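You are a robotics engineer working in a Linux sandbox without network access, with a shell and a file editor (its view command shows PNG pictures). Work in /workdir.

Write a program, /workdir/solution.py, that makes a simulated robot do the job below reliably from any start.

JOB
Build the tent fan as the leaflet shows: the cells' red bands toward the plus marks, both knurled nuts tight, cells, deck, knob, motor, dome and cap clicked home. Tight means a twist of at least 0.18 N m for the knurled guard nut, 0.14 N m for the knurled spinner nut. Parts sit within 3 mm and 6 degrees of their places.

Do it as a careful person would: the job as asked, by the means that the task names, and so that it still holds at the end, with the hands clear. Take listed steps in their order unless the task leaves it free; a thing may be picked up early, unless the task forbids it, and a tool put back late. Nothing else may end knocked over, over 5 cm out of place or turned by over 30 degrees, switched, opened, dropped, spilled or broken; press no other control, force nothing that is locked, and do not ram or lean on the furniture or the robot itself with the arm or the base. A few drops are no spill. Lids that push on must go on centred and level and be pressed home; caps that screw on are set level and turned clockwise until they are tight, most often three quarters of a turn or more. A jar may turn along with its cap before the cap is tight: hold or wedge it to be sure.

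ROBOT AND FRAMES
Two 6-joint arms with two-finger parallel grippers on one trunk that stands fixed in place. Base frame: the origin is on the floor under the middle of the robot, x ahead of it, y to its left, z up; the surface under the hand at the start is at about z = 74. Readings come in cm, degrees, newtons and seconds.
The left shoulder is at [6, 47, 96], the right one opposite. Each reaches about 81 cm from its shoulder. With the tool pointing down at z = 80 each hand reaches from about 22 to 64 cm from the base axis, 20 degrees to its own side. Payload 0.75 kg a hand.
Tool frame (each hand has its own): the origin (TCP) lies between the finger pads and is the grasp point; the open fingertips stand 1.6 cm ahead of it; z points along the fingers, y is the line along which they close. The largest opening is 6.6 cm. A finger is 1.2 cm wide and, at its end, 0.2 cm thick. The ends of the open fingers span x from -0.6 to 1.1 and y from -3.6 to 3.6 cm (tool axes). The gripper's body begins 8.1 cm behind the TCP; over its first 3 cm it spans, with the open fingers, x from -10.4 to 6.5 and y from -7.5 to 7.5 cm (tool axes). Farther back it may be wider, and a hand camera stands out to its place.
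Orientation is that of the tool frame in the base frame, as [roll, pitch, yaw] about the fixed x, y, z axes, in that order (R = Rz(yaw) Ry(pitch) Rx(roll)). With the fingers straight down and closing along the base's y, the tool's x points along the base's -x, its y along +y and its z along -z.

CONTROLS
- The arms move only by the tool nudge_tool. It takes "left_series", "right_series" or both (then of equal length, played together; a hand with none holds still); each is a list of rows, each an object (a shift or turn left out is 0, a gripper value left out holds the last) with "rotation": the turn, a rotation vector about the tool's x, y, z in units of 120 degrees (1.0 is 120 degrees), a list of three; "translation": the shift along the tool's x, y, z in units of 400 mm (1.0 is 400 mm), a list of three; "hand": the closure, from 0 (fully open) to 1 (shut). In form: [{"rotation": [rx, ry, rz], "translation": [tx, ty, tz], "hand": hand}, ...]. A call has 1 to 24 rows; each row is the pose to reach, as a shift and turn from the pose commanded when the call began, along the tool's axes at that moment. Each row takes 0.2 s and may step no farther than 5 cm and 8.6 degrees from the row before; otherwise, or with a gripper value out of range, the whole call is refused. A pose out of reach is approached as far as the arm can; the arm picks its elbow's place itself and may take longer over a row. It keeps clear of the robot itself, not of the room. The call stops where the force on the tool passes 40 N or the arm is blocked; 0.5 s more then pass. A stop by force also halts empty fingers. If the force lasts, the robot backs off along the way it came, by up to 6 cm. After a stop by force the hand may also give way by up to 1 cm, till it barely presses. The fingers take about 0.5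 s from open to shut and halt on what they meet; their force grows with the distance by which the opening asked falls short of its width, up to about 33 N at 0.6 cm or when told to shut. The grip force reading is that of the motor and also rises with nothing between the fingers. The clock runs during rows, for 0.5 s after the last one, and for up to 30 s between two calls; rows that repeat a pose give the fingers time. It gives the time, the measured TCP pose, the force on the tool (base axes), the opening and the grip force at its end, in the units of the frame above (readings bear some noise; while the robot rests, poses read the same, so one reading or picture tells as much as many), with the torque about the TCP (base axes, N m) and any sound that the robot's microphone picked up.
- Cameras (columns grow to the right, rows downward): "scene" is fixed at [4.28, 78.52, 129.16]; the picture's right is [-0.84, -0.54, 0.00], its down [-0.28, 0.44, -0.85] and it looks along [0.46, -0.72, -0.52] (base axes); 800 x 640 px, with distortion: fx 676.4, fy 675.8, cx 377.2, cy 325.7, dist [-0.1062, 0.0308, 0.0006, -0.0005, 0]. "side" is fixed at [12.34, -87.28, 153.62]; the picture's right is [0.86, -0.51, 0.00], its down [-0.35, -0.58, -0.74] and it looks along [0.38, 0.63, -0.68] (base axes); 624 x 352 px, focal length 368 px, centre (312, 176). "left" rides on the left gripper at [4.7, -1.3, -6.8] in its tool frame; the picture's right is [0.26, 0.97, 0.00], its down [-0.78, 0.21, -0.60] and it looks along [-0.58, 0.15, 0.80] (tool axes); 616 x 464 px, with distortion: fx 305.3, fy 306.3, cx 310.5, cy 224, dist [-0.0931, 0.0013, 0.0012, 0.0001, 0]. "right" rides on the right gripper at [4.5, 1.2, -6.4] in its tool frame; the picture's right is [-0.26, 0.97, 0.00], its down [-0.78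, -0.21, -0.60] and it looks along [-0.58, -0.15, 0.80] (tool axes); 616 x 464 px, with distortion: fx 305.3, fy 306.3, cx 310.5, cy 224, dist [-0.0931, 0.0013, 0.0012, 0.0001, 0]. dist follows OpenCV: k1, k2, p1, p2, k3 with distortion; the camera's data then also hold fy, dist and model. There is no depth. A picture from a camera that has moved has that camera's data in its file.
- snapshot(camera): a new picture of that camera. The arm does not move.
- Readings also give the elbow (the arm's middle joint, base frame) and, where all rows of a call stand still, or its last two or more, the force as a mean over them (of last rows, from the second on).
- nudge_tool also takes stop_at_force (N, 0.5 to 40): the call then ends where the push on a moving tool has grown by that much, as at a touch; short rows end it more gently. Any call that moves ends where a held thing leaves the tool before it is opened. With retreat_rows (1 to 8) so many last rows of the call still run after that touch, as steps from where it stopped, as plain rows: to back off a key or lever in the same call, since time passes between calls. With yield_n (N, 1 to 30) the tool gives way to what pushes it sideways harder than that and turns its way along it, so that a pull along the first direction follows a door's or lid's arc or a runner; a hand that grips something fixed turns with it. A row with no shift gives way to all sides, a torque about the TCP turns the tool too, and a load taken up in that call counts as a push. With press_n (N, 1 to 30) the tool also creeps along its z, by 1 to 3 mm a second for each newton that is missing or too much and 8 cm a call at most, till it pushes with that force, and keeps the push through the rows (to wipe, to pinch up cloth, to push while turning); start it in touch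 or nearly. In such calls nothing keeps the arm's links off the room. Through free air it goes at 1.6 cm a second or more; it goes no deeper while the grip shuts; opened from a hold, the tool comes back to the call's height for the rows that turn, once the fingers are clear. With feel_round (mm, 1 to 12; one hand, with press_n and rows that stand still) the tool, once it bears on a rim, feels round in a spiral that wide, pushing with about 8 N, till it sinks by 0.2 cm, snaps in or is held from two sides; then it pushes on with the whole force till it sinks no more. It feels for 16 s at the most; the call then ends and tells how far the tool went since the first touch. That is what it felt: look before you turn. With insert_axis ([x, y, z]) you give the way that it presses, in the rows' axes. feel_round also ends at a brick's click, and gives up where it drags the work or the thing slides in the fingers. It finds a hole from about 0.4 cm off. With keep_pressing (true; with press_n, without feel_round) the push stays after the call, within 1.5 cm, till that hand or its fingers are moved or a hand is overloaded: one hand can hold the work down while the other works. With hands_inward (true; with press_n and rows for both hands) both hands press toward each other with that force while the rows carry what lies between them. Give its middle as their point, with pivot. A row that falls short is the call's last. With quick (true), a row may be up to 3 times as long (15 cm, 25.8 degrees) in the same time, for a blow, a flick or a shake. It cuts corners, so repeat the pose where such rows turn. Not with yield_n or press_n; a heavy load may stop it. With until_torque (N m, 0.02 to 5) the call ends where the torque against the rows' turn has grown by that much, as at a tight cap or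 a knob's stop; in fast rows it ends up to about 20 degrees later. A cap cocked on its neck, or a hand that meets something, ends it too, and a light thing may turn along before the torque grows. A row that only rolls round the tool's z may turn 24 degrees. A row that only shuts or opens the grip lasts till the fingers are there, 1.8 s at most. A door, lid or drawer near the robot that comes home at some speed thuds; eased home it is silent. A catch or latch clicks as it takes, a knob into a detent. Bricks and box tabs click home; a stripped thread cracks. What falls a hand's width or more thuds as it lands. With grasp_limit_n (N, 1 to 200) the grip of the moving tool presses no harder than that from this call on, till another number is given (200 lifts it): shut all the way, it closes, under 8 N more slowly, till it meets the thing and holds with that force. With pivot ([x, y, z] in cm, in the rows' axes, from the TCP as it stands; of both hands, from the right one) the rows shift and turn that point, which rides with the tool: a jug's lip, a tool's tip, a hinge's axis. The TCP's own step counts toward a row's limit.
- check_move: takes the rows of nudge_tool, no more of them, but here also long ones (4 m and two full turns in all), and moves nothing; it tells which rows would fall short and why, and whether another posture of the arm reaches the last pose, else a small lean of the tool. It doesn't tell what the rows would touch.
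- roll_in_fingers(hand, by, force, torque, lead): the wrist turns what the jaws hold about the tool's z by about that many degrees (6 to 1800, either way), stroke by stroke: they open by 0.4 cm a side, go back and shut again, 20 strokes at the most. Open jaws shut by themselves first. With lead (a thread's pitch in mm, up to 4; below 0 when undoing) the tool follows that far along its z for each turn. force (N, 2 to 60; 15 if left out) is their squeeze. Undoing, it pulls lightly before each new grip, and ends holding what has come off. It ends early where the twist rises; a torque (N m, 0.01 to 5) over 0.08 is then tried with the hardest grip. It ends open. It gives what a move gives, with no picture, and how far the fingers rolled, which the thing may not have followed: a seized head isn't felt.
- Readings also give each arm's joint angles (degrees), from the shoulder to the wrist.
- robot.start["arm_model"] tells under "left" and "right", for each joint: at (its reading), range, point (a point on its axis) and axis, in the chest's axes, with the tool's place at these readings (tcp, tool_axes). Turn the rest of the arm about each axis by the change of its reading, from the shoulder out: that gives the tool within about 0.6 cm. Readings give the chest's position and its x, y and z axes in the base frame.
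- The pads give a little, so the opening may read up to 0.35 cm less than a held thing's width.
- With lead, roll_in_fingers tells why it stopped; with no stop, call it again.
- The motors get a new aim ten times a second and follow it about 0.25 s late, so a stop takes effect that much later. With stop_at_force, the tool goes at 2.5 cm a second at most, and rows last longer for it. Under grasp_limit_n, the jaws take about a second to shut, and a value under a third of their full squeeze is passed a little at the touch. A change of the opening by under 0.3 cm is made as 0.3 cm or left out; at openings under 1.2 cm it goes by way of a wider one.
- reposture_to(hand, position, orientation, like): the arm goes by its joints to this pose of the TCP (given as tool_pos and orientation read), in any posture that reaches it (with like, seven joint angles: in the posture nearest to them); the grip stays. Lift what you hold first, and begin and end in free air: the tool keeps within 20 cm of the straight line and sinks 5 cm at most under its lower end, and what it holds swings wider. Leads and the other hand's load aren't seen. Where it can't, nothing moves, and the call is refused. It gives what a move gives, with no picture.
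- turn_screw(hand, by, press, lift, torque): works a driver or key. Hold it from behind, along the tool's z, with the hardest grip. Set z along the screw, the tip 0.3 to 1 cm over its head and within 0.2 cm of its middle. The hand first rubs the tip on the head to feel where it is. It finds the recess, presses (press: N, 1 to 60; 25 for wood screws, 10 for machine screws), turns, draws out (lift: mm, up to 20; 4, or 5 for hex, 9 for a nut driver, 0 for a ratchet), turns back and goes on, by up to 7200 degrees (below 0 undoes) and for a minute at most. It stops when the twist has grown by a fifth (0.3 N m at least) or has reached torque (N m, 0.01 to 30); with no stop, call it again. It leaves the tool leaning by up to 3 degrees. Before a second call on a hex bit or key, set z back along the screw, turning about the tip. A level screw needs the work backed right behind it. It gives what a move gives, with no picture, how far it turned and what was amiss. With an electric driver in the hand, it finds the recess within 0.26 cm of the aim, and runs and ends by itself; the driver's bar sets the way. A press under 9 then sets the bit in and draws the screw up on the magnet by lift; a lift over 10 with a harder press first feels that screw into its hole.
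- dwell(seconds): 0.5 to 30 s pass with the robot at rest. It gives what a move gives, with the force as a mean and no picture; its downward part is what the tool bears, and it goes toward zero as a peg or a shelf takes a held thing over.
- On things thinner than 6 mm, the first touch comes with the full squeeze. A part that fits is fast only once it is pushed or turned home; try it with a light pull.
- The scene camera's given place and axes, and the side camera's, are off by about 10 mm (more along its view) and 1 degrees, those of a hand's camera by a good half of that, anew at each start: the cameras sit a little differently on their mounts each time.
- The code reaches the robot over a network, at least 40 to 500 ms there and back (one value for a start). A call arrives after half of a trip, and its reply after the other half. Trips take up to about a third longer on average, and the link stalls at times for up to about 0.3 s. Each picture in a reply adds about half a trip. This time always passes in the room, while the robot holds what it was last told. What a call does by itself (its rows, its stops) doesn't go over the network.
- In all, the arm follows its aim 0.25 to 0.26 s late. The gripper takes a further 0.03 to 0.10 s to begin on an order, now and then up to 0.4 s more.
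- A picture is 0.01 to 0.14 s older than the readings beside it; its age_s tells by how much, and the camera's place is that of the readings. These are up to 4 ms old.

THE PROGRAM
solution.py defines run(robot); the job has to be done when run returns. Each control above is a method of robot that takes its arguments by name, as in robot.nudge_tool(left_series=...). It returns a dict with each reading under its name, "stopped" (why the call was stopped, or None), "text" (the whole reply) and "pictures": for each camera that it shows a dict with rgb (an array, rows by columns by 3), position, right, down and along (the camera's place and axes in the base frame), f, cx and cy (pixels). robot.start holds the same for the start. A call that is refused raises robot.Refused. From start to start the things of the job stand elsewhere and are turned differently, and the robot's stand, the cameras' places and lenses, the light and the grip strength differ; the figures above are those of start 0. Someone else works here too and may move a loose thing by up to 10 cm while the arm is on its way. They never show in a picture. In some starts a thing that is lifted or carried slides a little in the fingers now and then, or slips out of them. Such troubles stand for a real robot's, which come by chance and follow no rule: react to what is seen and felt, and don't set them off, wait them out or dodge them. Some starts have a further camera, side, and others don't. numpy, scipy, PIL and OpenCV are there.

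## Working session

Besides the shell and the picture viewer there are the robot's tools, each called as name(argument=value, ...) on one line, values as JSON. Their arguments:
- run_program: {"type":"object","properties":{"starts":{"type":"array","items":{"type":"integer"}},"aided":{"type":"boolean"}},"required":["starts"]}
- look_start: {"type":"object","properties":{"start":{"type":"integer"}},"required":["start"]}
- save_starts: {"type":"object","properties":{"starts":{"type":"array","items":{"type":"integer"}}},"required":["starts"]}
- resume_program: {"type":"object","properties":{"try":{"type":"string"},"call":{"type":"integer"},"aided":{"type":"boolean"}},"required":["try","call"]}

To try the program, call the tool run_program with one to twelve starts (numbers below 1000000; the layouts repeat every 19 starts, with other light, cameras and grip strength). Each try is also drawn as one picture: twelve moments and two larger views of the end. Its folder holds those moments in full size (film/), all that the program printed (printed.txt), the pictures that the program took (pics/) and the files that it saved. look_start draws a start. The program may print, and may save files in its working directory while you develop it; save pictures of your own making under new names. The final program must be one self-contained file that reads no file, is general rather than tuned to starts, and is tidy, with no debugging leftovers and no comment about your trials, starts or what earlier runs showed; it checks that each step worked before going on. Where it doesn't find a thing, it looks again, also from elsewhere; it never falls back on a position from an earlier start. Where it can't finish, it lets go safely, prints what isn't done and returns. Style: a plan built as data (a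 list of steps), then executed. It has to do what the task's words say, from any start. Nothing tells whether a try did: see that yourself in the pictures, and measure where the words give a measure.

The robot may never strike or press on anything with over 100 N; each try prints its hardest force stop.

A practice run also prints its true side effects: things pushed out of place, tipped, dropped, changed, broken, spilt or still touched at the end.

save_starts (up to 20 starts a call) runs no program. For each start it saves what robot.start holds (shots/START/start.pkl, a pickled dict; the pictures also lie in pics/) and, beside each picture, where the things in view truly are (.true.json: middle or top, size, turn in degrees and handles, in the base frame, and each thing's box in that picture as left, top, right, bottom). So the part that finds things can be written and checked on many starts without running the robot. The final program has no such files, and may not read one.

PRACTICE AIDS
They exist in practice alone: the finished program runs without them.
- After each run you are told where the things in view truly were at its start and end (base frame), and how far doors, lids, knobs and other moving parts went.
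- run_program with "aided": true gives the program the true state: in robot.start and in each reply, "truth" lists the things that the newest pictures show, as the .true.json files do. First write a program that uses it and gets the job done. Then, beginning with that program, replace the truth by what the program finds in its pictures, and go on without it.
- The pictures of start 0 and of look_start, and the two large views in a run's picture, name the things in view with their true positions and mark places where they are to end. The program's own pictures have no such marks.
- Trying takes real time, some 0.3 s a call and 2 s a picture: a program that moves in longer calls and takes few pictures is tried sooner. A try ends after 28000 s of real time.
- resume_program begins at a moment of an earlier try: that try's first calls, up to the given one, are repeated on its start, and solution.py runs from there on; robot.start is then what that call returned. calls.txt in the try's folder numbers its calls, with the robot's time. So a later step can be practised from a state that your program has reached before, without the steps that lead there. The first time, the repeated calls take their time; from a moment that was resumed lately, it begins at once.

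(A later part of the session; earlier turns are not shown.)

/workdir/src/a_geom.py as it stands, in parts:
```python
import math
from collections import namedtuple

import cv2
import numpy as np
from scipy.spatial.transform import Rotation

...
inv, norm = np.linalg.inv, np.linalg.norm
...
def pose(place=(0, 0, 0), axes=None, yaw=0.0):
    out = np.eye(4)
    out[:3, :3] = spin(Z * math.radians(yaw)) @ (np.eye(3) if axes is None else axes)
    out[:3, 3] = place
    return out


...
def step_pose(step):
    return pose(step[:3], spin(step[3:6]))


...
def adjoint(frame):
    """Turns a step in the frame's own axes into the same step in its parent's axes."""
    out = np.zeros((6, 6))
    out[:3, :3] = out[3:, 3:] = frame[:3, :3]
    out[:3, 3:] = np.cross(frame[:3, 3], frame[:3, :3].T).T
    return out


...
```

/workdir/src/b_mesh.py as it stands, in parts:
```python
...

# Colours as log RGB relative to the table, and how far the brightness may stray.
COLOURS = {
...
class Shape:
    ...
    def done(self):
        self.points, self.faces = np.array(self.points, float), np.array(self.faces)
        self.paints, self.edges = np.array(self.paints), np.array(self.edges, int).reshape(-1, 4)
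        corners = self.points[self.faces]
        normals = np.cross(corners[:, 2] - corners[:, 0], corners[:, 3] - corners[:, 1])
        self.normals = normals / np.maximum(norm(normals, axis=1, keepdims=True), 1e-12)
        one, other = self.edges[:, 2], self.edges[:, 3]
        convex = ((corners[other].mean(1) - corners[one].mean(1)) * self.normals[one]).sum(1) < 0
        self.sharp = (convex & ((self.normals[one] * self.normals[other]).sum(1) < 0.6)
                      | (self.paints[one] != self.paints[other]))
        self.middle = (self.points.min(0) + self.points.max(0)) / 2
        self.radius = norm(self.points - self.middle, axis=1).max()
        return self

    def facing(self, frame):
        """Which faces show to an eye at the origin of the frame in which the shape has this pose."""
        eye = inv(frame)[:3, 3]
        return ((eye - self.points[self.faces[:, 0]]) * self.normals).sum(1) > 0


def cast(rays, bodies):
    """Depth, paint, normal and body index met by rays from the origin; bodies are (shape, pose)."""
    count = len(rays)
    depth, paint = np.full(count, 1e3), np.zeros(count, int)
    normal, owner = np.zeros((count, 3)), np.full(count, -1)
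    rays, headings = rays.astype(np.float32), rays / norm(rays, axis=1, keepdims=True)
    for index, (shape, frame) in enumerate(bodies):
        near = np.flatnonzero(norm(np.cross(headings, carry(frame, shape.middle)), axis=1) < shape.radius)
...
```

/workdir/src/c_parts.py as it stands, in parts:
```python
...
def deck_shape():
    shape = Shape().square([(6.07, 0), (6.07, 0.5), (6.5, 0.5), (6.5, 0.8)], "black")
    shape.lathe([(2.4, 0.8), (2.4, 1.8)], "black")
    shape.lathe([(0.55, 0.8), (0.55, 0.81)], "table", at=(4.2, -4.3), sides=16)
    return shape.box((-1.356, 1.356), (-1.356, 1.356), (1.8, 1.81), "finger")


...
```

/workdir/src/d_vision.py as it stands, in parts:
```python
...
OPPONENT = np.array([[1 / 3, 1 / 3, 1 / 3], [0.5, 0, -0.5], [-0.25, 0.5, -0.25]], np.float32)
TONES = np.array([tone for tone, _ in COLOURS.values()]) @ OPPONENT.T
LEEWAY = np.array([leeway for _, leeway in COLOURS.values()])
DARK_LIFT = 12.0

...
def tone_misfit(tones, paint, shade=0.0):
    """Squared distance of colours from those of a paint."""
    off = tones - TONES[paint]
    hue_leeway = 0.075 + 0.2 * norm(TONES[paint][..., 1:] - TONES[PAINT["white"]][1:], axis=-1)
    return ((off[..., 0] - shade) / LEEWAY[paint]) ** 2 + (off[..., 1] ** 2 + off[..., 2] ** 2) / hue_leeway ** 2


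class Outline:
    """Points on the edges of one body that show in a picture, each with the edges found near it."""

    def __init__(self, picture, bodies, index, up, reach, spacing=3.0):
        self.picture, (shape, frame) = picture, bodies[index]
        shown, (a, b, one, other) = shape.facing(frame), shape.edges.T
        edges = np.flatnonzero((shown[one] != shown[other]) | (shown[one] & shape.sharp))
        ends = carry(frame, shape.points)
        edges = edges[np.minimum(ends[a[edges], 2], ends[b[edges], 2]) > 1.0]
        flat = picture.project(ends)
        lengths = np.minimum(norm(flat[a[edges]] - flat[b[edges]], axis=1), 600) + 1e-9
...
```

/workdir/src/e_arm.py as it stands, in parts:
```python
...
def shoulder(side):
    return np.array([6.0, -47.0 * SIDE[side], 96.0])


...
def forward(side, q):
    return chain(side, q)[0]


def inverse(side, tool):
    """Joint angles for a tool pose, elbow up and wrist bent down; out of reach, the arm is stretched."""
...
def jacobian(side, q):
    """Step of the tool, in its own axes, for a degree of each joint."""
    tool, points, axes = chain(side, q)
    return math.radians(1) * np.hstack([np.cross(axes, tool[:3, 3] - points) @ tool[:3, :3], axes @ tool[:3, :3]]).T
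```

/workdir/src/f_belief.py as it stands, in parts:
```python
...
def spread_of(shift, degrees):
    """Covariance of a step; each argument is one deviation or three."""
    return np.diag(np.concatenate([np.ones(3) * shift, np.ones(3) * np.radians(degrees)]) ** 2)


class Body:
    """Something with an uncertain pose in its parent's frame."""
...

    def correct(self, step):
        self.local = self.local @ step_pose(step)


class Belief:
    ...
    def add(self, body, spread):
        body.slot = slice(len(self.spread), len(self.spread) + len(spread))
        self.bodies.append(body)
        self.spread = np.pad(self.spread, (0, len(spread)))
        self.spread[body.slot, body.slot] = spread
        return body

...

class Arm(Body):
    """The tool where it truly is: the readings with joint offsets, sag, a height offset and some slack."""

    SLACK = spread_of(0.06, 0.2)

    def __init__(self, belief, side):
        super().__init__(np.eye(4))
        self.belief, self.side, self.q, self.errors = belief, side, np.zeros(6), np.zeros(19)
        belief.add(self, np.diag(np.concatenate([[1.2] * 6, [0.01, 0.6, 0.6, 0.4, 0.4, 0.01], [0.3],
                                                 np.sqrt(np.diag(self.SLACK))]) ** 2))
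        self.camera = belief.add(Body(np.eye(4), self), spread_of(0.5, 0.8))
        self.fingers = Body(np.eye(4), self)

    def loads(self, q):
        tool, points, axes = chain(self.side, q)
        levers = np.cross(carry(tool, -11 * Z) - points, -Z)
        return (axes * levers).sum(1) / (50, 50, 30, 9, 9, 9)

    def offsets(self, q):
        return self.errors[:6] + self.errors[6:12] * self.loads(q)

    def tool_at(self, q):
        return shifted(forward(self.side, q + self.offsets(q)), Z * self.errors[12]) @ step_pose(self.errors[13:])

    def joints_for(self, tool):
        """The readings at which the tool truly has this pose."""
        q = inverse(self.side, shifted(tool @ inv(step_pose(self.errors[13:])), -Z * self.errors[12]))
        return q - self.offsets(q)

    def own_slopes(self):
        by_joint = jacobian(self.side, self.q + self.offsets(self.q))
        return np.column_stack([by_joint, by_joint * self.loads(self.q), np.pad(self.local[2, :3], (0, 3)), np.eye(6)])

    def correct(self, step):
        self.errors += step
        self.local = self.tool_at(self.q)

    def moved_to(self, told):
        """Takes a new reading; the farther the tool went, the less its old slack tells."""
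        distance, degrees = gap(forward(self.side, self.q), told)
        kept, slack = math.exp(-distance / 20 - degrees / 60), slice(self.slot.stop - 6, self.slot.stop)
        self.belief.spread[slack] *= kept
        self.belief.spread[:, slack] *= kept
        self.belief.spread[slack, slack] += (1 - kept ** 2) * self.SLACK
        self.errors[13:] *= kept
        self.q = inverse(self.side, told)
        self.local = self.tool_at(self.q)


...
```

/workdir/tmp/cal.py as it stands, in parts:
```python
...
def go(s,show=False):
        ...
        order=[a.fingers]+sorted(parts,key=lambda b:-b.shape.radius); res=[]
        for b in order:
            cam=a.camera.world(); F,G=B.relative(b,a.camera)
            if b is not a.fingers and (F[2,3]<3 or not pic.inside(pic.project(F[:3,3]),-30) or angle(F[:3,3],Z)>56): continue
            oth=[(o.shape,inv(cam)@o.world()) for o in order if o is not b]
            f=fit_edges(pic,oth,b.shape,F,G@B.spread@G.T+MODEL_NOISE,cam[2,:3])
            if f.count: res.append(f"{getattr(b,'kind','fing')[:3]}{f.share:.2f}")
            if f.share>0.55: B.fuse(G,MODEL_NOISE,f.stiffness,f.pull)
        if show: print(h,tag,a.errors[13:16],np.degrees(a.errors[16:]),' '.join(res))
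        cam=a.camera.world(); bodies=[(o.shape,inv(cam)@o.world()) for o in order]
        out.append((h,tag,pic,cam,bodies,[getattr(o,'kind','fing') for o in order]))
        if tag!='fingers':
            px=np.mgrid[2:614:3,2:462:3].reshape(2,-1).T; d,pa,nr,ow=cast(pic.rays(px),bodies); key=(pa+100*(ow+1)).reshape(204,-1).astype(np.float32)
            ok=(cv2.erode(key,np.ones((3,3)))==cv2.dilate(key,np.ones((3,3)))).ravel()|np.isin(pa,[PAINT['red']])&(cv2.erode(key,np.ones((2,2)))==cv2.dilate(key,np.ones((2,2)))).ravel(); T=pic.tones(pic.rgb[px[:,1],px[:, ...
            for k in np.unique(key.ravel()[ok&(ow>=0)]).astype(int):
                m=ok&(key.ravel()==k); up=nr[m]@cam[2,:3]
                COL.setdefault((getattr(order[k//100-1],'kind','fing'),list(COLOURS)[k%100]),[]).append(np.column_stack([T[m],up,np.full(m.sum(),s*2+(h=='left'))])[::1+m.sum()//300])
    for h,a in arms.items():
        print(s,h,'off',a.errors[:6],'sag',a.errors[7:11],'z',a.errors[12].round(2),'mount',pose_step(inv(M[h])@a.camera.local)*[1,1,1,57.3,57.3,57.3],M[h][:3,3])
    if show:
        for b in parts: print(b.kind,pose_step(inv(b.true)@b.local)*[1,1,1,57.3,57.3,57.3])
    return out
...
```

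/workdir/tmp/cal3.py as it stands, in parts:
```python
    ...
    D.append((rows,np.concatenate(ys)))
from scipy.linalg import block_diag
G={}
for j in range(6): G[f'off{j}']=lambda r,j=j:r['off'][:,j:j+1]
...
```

View /workdir/tmp/m.png

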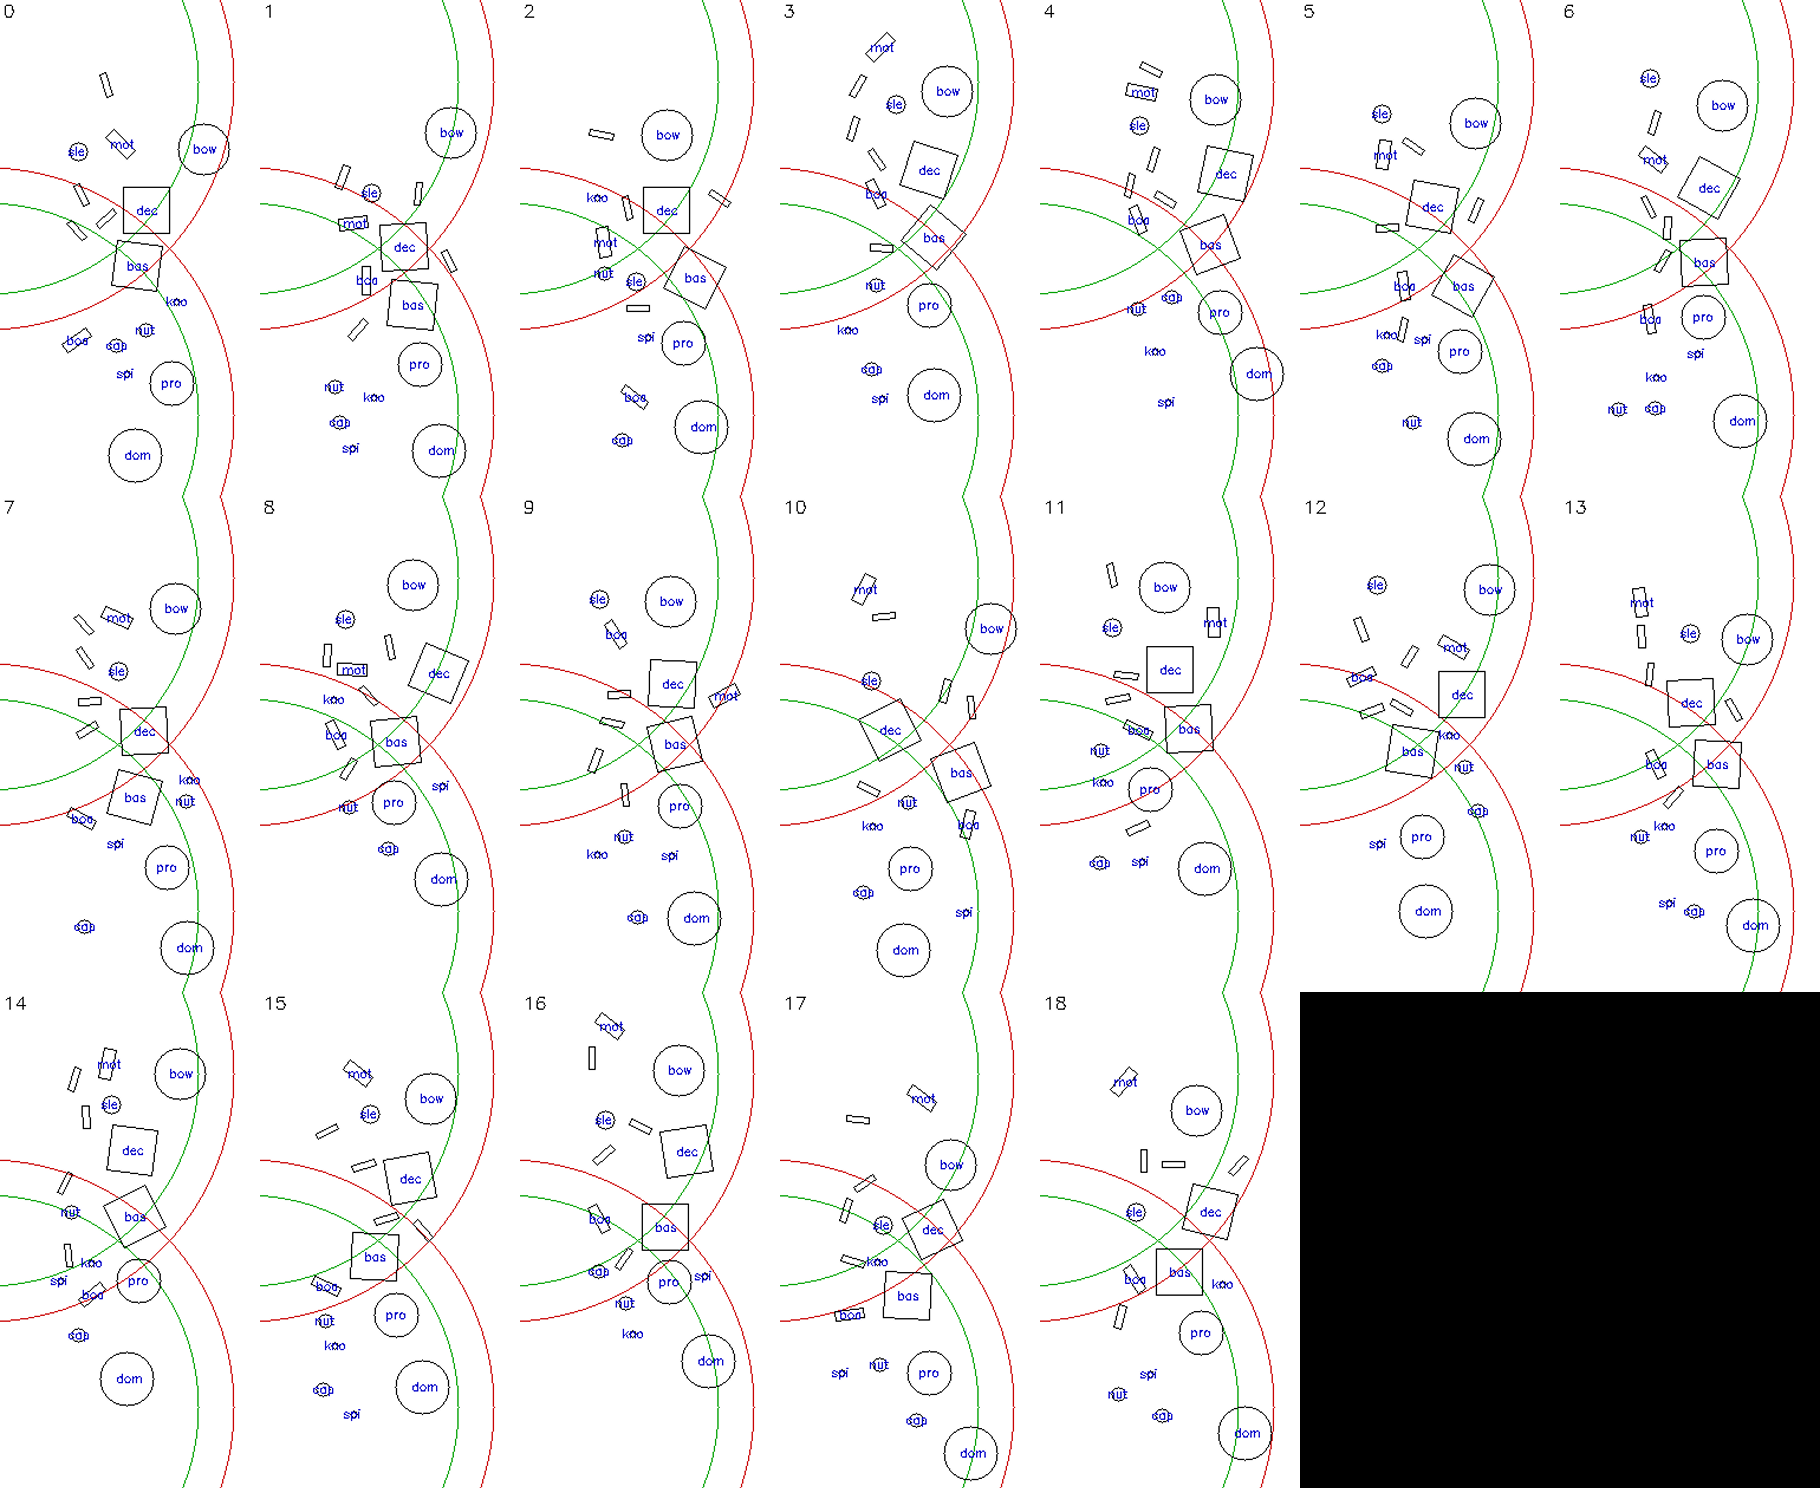

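```bash
cd /workdir && python3 - <<'EOF'
import re
s=open('src/f_belief.py').read()
a=s.index('class Arm(Body):'); b=s.index('    def correct(self, step):\n        self.errors')
s=s[:a]+'''class Arm(Body):
    """The tool where it truly is: the readings with offsets of the joints and the stand, and some slack."""

    SLACK = spread_of(0.05, 0.13)

    def __init__(self, belief, side):
        super().__init__(np.eye(4))
        self.belief, self.side, self.q, self.errors = belief, side, np.zeros(6), np.zeros(18)
        belief.add(self, block_diag(np.diag([0.8, 0.6, 0.5, 2.3, 1.5, 3.0]) ** 2, spread_of(0.3, 0.35), self.SLACK))
        self.camera = belief.add(Body(np.eye(4), self), spread_of((0.5, 0.5, 1.0), 0.6))
        self.fingers = Body(np.eye(4), self)

    def stand(self):
        top = shoulder(self.side)
        return pose(top) @ step_pose(self.errors[6:12]) @ pose(-top)

    def tool_at(self, q):
        return self.stand() @ forward(self.side, q + self.errors[:6]) @ step_pose(self.errors[12:])

    def joints_for(self, tool):
        """The readings at which the tool truly has this pose."""
        return inverse(self.side, inv(step_pose(self.errors[12:]) @ inv(tool) @ self.stand())) - self.errors[:6]

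    def own_slopes(self):
        by_stand = adjoint(inv(self.local) @ pose(shoulder(self.side)))
        return np.hstack([jacobian(self.side, self.q + self.errors[:6]), by_stand, np.eye(6)])

'''+s[b:]
s=s.replace('self.errors[13:] *= kept','self.errors[12:] *= kept')
open('src/f_belief.py','w').write(s)
s=open('src/a_geom.py').read()
s=s.replace('from scipy.spatial.transform','from scipy.linalg import block_diag\nfrom scipy.spatial.transform')
open('src/a_geom.py','w').write(s)
s=open('src/b_mesh.py').read()
a=s.index('# Colours as log'); b=s.index('PAINT =')
s=s[:a]+'''# Each paint's brightness, red against blue and green against both (logarithms, relative to the
# table's), then how far each of the three may stray.
COLOURS = {
    "table": (0.0, 0.0, 0.0, 0.45, 0.1, 0.07), "green": (-0.42, 0.25, 0.125, 0.45, 0.09, 0.075),
    "black": (-0.5, 0.21, -0.02, 0.65, 0.09, 0.06), "finger": (-0.95, 0.2, -0.01, 0.8, 0.1, 0.07),
    "cream": (0.53, 0.31, 0.0, 0.35, 0.085, 0.06), "white": (0.58, 0.22, -0.01, 0.4, 0.08, 0.06),
    "orange": (0.0, 0.9, 0.02, 0.45, 0.3, 0.12), "blue": (-0.2, -0.62, 0.15, 0.45, 0.3, 0.14),
    "red": (-0.25, 0.72, -0.25, 0.45, 0.27, 0.17), "grey": (0.24, 0.19, -0.02, 0.45, 0.08, 0.06),
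    "board": (-0.27, 0.12, 0.2, 0.4, 0.11, 0.11), "steel": (0.2, 0.2, -0.01, 0.9, 0.09, 0.06),
    "hole": (-0.8, 0.05, 0.0, 0.8, 0.15, 0.08),
}
'''+s[b:]
s=s.replace('''        self.radius = norm(self.points - self.middle, axis=1).max()
        return self
''','''        self.radius = norm(self.points - self.middle, axis=1).max()
        return self

    @cached_property
    def cloud(self):
        """Points all over the surface, about half a centimetre apart."""
        points = []
        for a, b, c, d in self.points[self.faces]:
            u, v = (np.linspace(0, 1, 2 + int(max(norm(one), norm(other)) / 0.4))
                    for one, other in ((b - a, c - d), (d - a, c - b)))
            near, far = a + u[:, None] * (b - a), d + u[:, None] * (c - d)
            points.append((near + v[:, None, None] * (far - near)).reshape(-1, 3))
        points = np.concatenate(points)
        points = points[np.argsort(-norm(points - self.middle, axis=1))]
        return points[np.unique(np.floor(points / 0.5), axis=0, return_index=True)[1]]
''')
open('src/b_mesh.py','w').write(s)
s=open('src/a_geom.py').read()
s=s.replace('from collections import namedtuple\n','from collections import namedtuple\nfrom functools import cached_property\n')
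open('src/a_geom.py','w').write(s)
s=open('src/d_vision.py').read()
s=s.replace('''TONES = np.array([tone for tone, _ in COLOURS.values()]) @ OPPONENT.T
LEEWAY = np.array([leeway for _, leeway in COLOURS.values()])
''','''TONES, LEEWAY = np.hsplit(np.array(list(COLOURS.values())), 2)
''')
a=s.index('    off = tones - TONES[paint]\n'); b=s.index('\n\nclass Outline')
s=s[:a]+'''    return (((tones - TONES[paint] - np.multiply.outer(shade, X)) / LEEWAY[paint]) ** 2).sum(-1)
'''+s[b:]
open('src/d_vision.py','w').write(s)
s=open('src/c_parts.py').read()
s=s.replace('0.81)], "table"','0.81)], "hole"')
open('src/c_parts.py','w').write(s)
s=open('tmp/cal.py').read()
s=s.replace("'sag',a.errors[7:11],'z',a.errors[12].round(2),","'stand',a.errors[6:12]*[1,1,1,57,57,57],").replace("a.errors[13:16],np.degrees(a.errors[16:])","a.errors[12:15],np.degrees(a.errors[15:])")
open('tmp/cal.py','w').write(s)
EOF
./py tmp/cal.py | cut -c1-200
```

```text
left survey [-0.  0. -0.] [-0.    0.01  0.  ] fin0.80 dec0.93 bas0.88 bow0.88 mot0.87 cel0.89 cel0.89 cel0.89 sle0.87 nut0.91
left survey [ 0.01 -0.01 -0.  ] [0.03 0.04 0.01] fin0.83 dec0.93 bas0.84 bow0.88 cel0.89 cel0.88 cel0.88 sle0.88
left survey [ 0.   -0.01 -0.01] [ 0.04  0.05 -0.1 ] fin0.82 bow0.89 mot0.80 cel0.83 sle0.85
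left survey [ 0.02 -0.01 -0.01] [ 0.04  0.1  -0.03] fin0.76 bow0.86 mot0.70 cel0.89 sle0.91
left fingers [ 0.01  0.   -0.01] [ 0.01  0.13 -0.05] fin0.77 bow0.91 mot0.69 cel0.89 sle0.92
left fingers [ 0.01  0.01 -0.01] [ 0.    0.15 -0.06] fin0.73 bow0.89 mot0.70 cel0.89 sle0.92
left fingers [ 0.    0.01 -0.02] [-0.01  0.16 -0.06] fin0.75 bow0.91 mot0.68 cel0.90 sle0.91
left near [-0.02  0.01 -0.01] [0.07 0.17 0.02] fin0.79 dec0.80 bas0.78 dom0.79 pro0.85 boa0.82 cel0.86 cel0.80 cel0.85 cap0.89 nut0.93 spi0.93 kno0.93
left near [ 0.01 -0.05 -0.01] [0.12 0.02 0.02] fin0.79 dec0.84 bas0.81 bow0.92 mot0.83 cel0.84 cel0.81 cel0.80 cel0.85 sle0.81
left near [ 0.04 -0.07  0.08] [-0.07  0.25 -0.02] fin0.73 dec0.92 bas0.87 boa0.77 cel0.88 cel0.85 cel0.87 sle0.79
left near [-0.02 -0.02 -0.02] [-0.01  0.17  0.08] fin0.86 dec0.90 bow0.89 mot0.67
right survey [-0.01  0.   -0.  ] [ 0.03  0.02 -0.  ] fin0.83 dec0.95 bas0.90 pro0.84 boa0.89 cel0.90 cel0.83 cel0.88 cap0.92 nut0.87 kno0.93
right survey [-0.01  0.01 -0.  ] [-0.04  0.01  0.05] fin0.80 bas0.78 pro0.82 boa0.73 nut0.89 kno0.93
right survey [-0.02  0.01  0.01] [-0.03 -0.1  -0.03] fin0.81 dom0.82 pro0.82 boa0.86 cap0.72 spi0.92
right survey [-0.01  0.03  0.02] [ 0.03 -0.09 -0.01] fin0.82 dom0.85 pro0.86 cap0.76 nut0.89 spi0.93
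right fingers [-0.01  0.03  0.02] [ 0.06 -0.08  0.01] fin0.84 dom0.83 pro0.82 cap0.77 nut0.88 spi0.93
right fingers [0.   0.04 0.03] [ 0.08 -0.08  0.01] fin0.84 dom0.85 pro0.83 cap0.77 nut0.89 spi0.93
right fingers [0.   0.04 0.03] [ 0.09 -0.08  0.02] fin0.83 dom0.86 pro0.87 cap0.75 nut0.89 spi0.93
right near [0.   0.05 0.02] [-0.02  0.09  0.  ] fin0.81 dec0.88 bas0.87 bow0.90 mot0.84 cel0.56 cel0.79 cel0.76 cel0.80 nut0.91 kno0.93
right near [0.   0.03 0.  ] [-0.04 -0.05  0.03] fin0.60 cel0.88 cel0.85 cel0.87
right near [-0.04  0.01  0.  ] [-0.01  0.04 -0.02] fin0.83 dom0.84 pro0.79 boa0.75 cap0.85 spi0.92 kno0.92
right near [-0.   -0.01  0.  ] [-0.03  0.1   0.13] fin0.81 dec0.88 bas0.80 bow0.84 pro0.74 cap0.93 nut0.88 kno0.93
0 left off [-0.28  0.25  0.22  0.72  0.38 -0.71] stand [ 0.21  0.13  0.04  0.02 -0.34 -0.04] mount [ 0.08  0.67  0.52  0.06 -0.11  0.06] [ 4.78 -1.22 -6.63]
0 right off [ 0.85 -0.47 -0.3  -2.73  1.46  0.31] stand [ 0.46  0.09  0.04 -0.13  0.76  0.13] mount [-0.    0.38 -1.92 -0.3   0.03 -0.59] [ 4.45  1.2  -6.43]
base [-0.    0.05 -0.04  0.05  0.02 -0.36]
cell [-0.01 -0.   -0.03  0.02 -0.45 -0.  ]
cell [-0.05  0.01  0.01  0.01  0.01  0.  ]
cell [-0.03 -0.02 -0.    0.07  0.11 -0.  ]
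cell [ 0.04 -0.01 -0.03  0.02 -0.39  0.  ]
board [-0.06 -0.03  0.01 -0.   -0.02 -0.35]
deck [-0.02  0.03 -0.04  0.03 -0.06  0.  ]
motor [-0.01 -0.08  0.03 -0.29 -0.11  0.02]
knob [ 0.02  0.01  0.01 -0.    0.    0.02]
sleeve [-0.03 -0.    0.01 -0.   -0.   -0.02]
bowl [-0.03  0.08  0.03 -0.06 -0.   -0.12]
nut [-0.04  0.01 -0.    0.02 -0.01 -0.19]
propeller [-0.03 -0.18 -0.01 -0.14  0.14  0.21]
spinner [ 0.03 -0.05  0.04  0.   -0.   -0.04]
dome [-0.02 -0.04 -0.01  0.06  0.01 -0.32]
cap [ 0.01 -0.02 -0.01 -0.01  0.    0.17]
1 left off [ 1.05 -0.31 -0.36 -4.43 -1.33  0.04] stand [-0.67 -0.42 -0.07  0.23  0.48 -0.15] mount [-0.42  0.52  0.38 -0.36  0.12  0.29] [ 4.8  -1.23 -6.67]
1 right off [-0.58  0.74 -0.16  2.15  1.59  2.11] stand [ 0.5  -0.21  0.01  0.04 -0.56 -0.1 ] mount [ 0.32 -0.59  0.18 -0.11 -0.16 -0.02] [ 4.72  1.33 -6.82]
2 left off [-0.57  0.04 -0.24  1.83  1.81 -2.17] stand [0.42 0.2  0.11 0.16 0.15 0.09] mount [ 0.15 -0.24  0.14  0.19  0.3  -0.06] [ 4.76 -1.21 -6.63]
2 right off [-0.16 -0.3   0.24  0.7  -0.64  5.85] stand [-0.06 -0.15 -0.02  0.03  0.24  0.01] mount [-0.47  0.46 -0.64  0.42  0.27 -0.4 ] [ 4.72  1.28 -6.78]
3 left off [ 0.77 -0.18  0.29 -2.91 -0.19  0.82] stand [ 0.08 -0.27 -0.05  0.36 -0.08 -0.16] mount [-0.11 -0.23  0.8  -0.16 -0.06  0.47] [ 4.75 -1.25 -6.67]
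3 right off [ 0.52  0.31 -0.07 -1.69 -1.77 -2.03] stand [-0.59  0.06 -0.07 -0.12 -0.2   0.07] mount [-0.75 -0.06 -0.57 -0.09 -0.21  0.58] [ 4.72  1.26 -6.77]
4 left off [-0.8   0.29 -0.39  2.97  0.54 -1.5 ] stand [ 0.03  0.18  0.05 -0.21  0.09  0.18] mount [ 0.05 -0.24 -0.14 -0.26  0.17 -0.45] [ 4.74 -1.25 -6.64]
4 right off [-0.53  0.1  -0.43  2.07  0.82  0.42] stand [ 0.17 -0.28  0.18  0.07  0.39 -0.07] mount [ 0.21  0.62 -0.58 -0.75  0.5  -0.44] [ 4.72  1.31 -6.82]
5 left off [ 0.77 -0.26 -0.02 -3.    0.5  -0.43] stand [ 0.1  -0.38  0.04  0.41  0.2  -0.13] mount [-0.12  0.26 -0.05 -0.72 -0.09 -0.19] [ 4.82 -1.25 -6.66]
5 right off [ 0.26 -0.   -0.02 -0.8   0.7   2.39] stand [ 0.28 -0.   -0.01 -0.05  0.1   0.05] mount [-0.    0.35  0.37 -1.02 -0.11  0.11] [ 4.73  1.32 -6.78]
6 left off [ 0.13 -0.3   0.52 -1.24 -0.43 -0.19] stand [ 0.06 -0.23  0.19  0.2   0.2  -0.14] mount [ 0.09  0.22  0.1   0.09 -0.11  0.04] [ 4.73 -1.28 -6.66]
6 right off [-0.22 -0.01 -0.01  1.22 -2.04  6.11] stand [-0.68 -0.24 -0.1   0.05 -0.01  0.01] mount [ 0.28  0.12 -0.74 -0.14  0.01 -0.06] [ 4.71  1.31 -6.76]
7 left off [ 0.57 -0.03 -0.03 -1.97  0.65  2.27] stand [ 0.21 -0.11  0.03  0.26 -0.   -0.1 ] mount [-0.34 -0.4   0.53  0.1   0.11 -0.03] [ 4.81 -1.23 -6.69]
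7 right off [ 0.11 -0.08 -0.02 -0.6  -1.54  0.53] stand [-0.46  0.08  0.04 -0.01  0.22  0.04] mount [-0.47  0.09 -1.56 -0.5   0.18  0.22] [ 4.63  1.3  -6.7 ]
8 left off [-0.45  0.1  -0.21  1.39  0.01  0.29] stand [-0.11  0.04  0.09  0.1   0.05  0.03] mount [0.07 0.14 0.99 0.3  0.04 0.57] [ 4.78 -1.23 -6.68]
8 right off [ 0.4   0.14  0.45 -1.35  0.13 -4.56] stand [ 0.31  0.09  0.08 -0.11 -0.28  0.08] mount [-0.24  0.21  0.37  0.08  0.18  0.11] [ 4.7   1.31 -6.79]
9 left off [-0.59  0.04 -0.22  1.77 -0.97 -2.39] stand [-0.51 -0.01 -0.03  0.14  0.02  0.1 ] mount [-0.51 -0.14 -0.49 -0.03 -0.16 -0.  ] [ 4.74 -1.24 -6.62]
9 right off [ 0.46  0.25  0.04 -1.71  0.9   3.01] stand [ 0.35  0.17 -0.01 -0.14 -0.17  0.09] mount [-0.11  0.51 -0.78  0.3   0.15  0.5 ] [ 4.72  1.32 -6.8 ]
31.465996026992798
```

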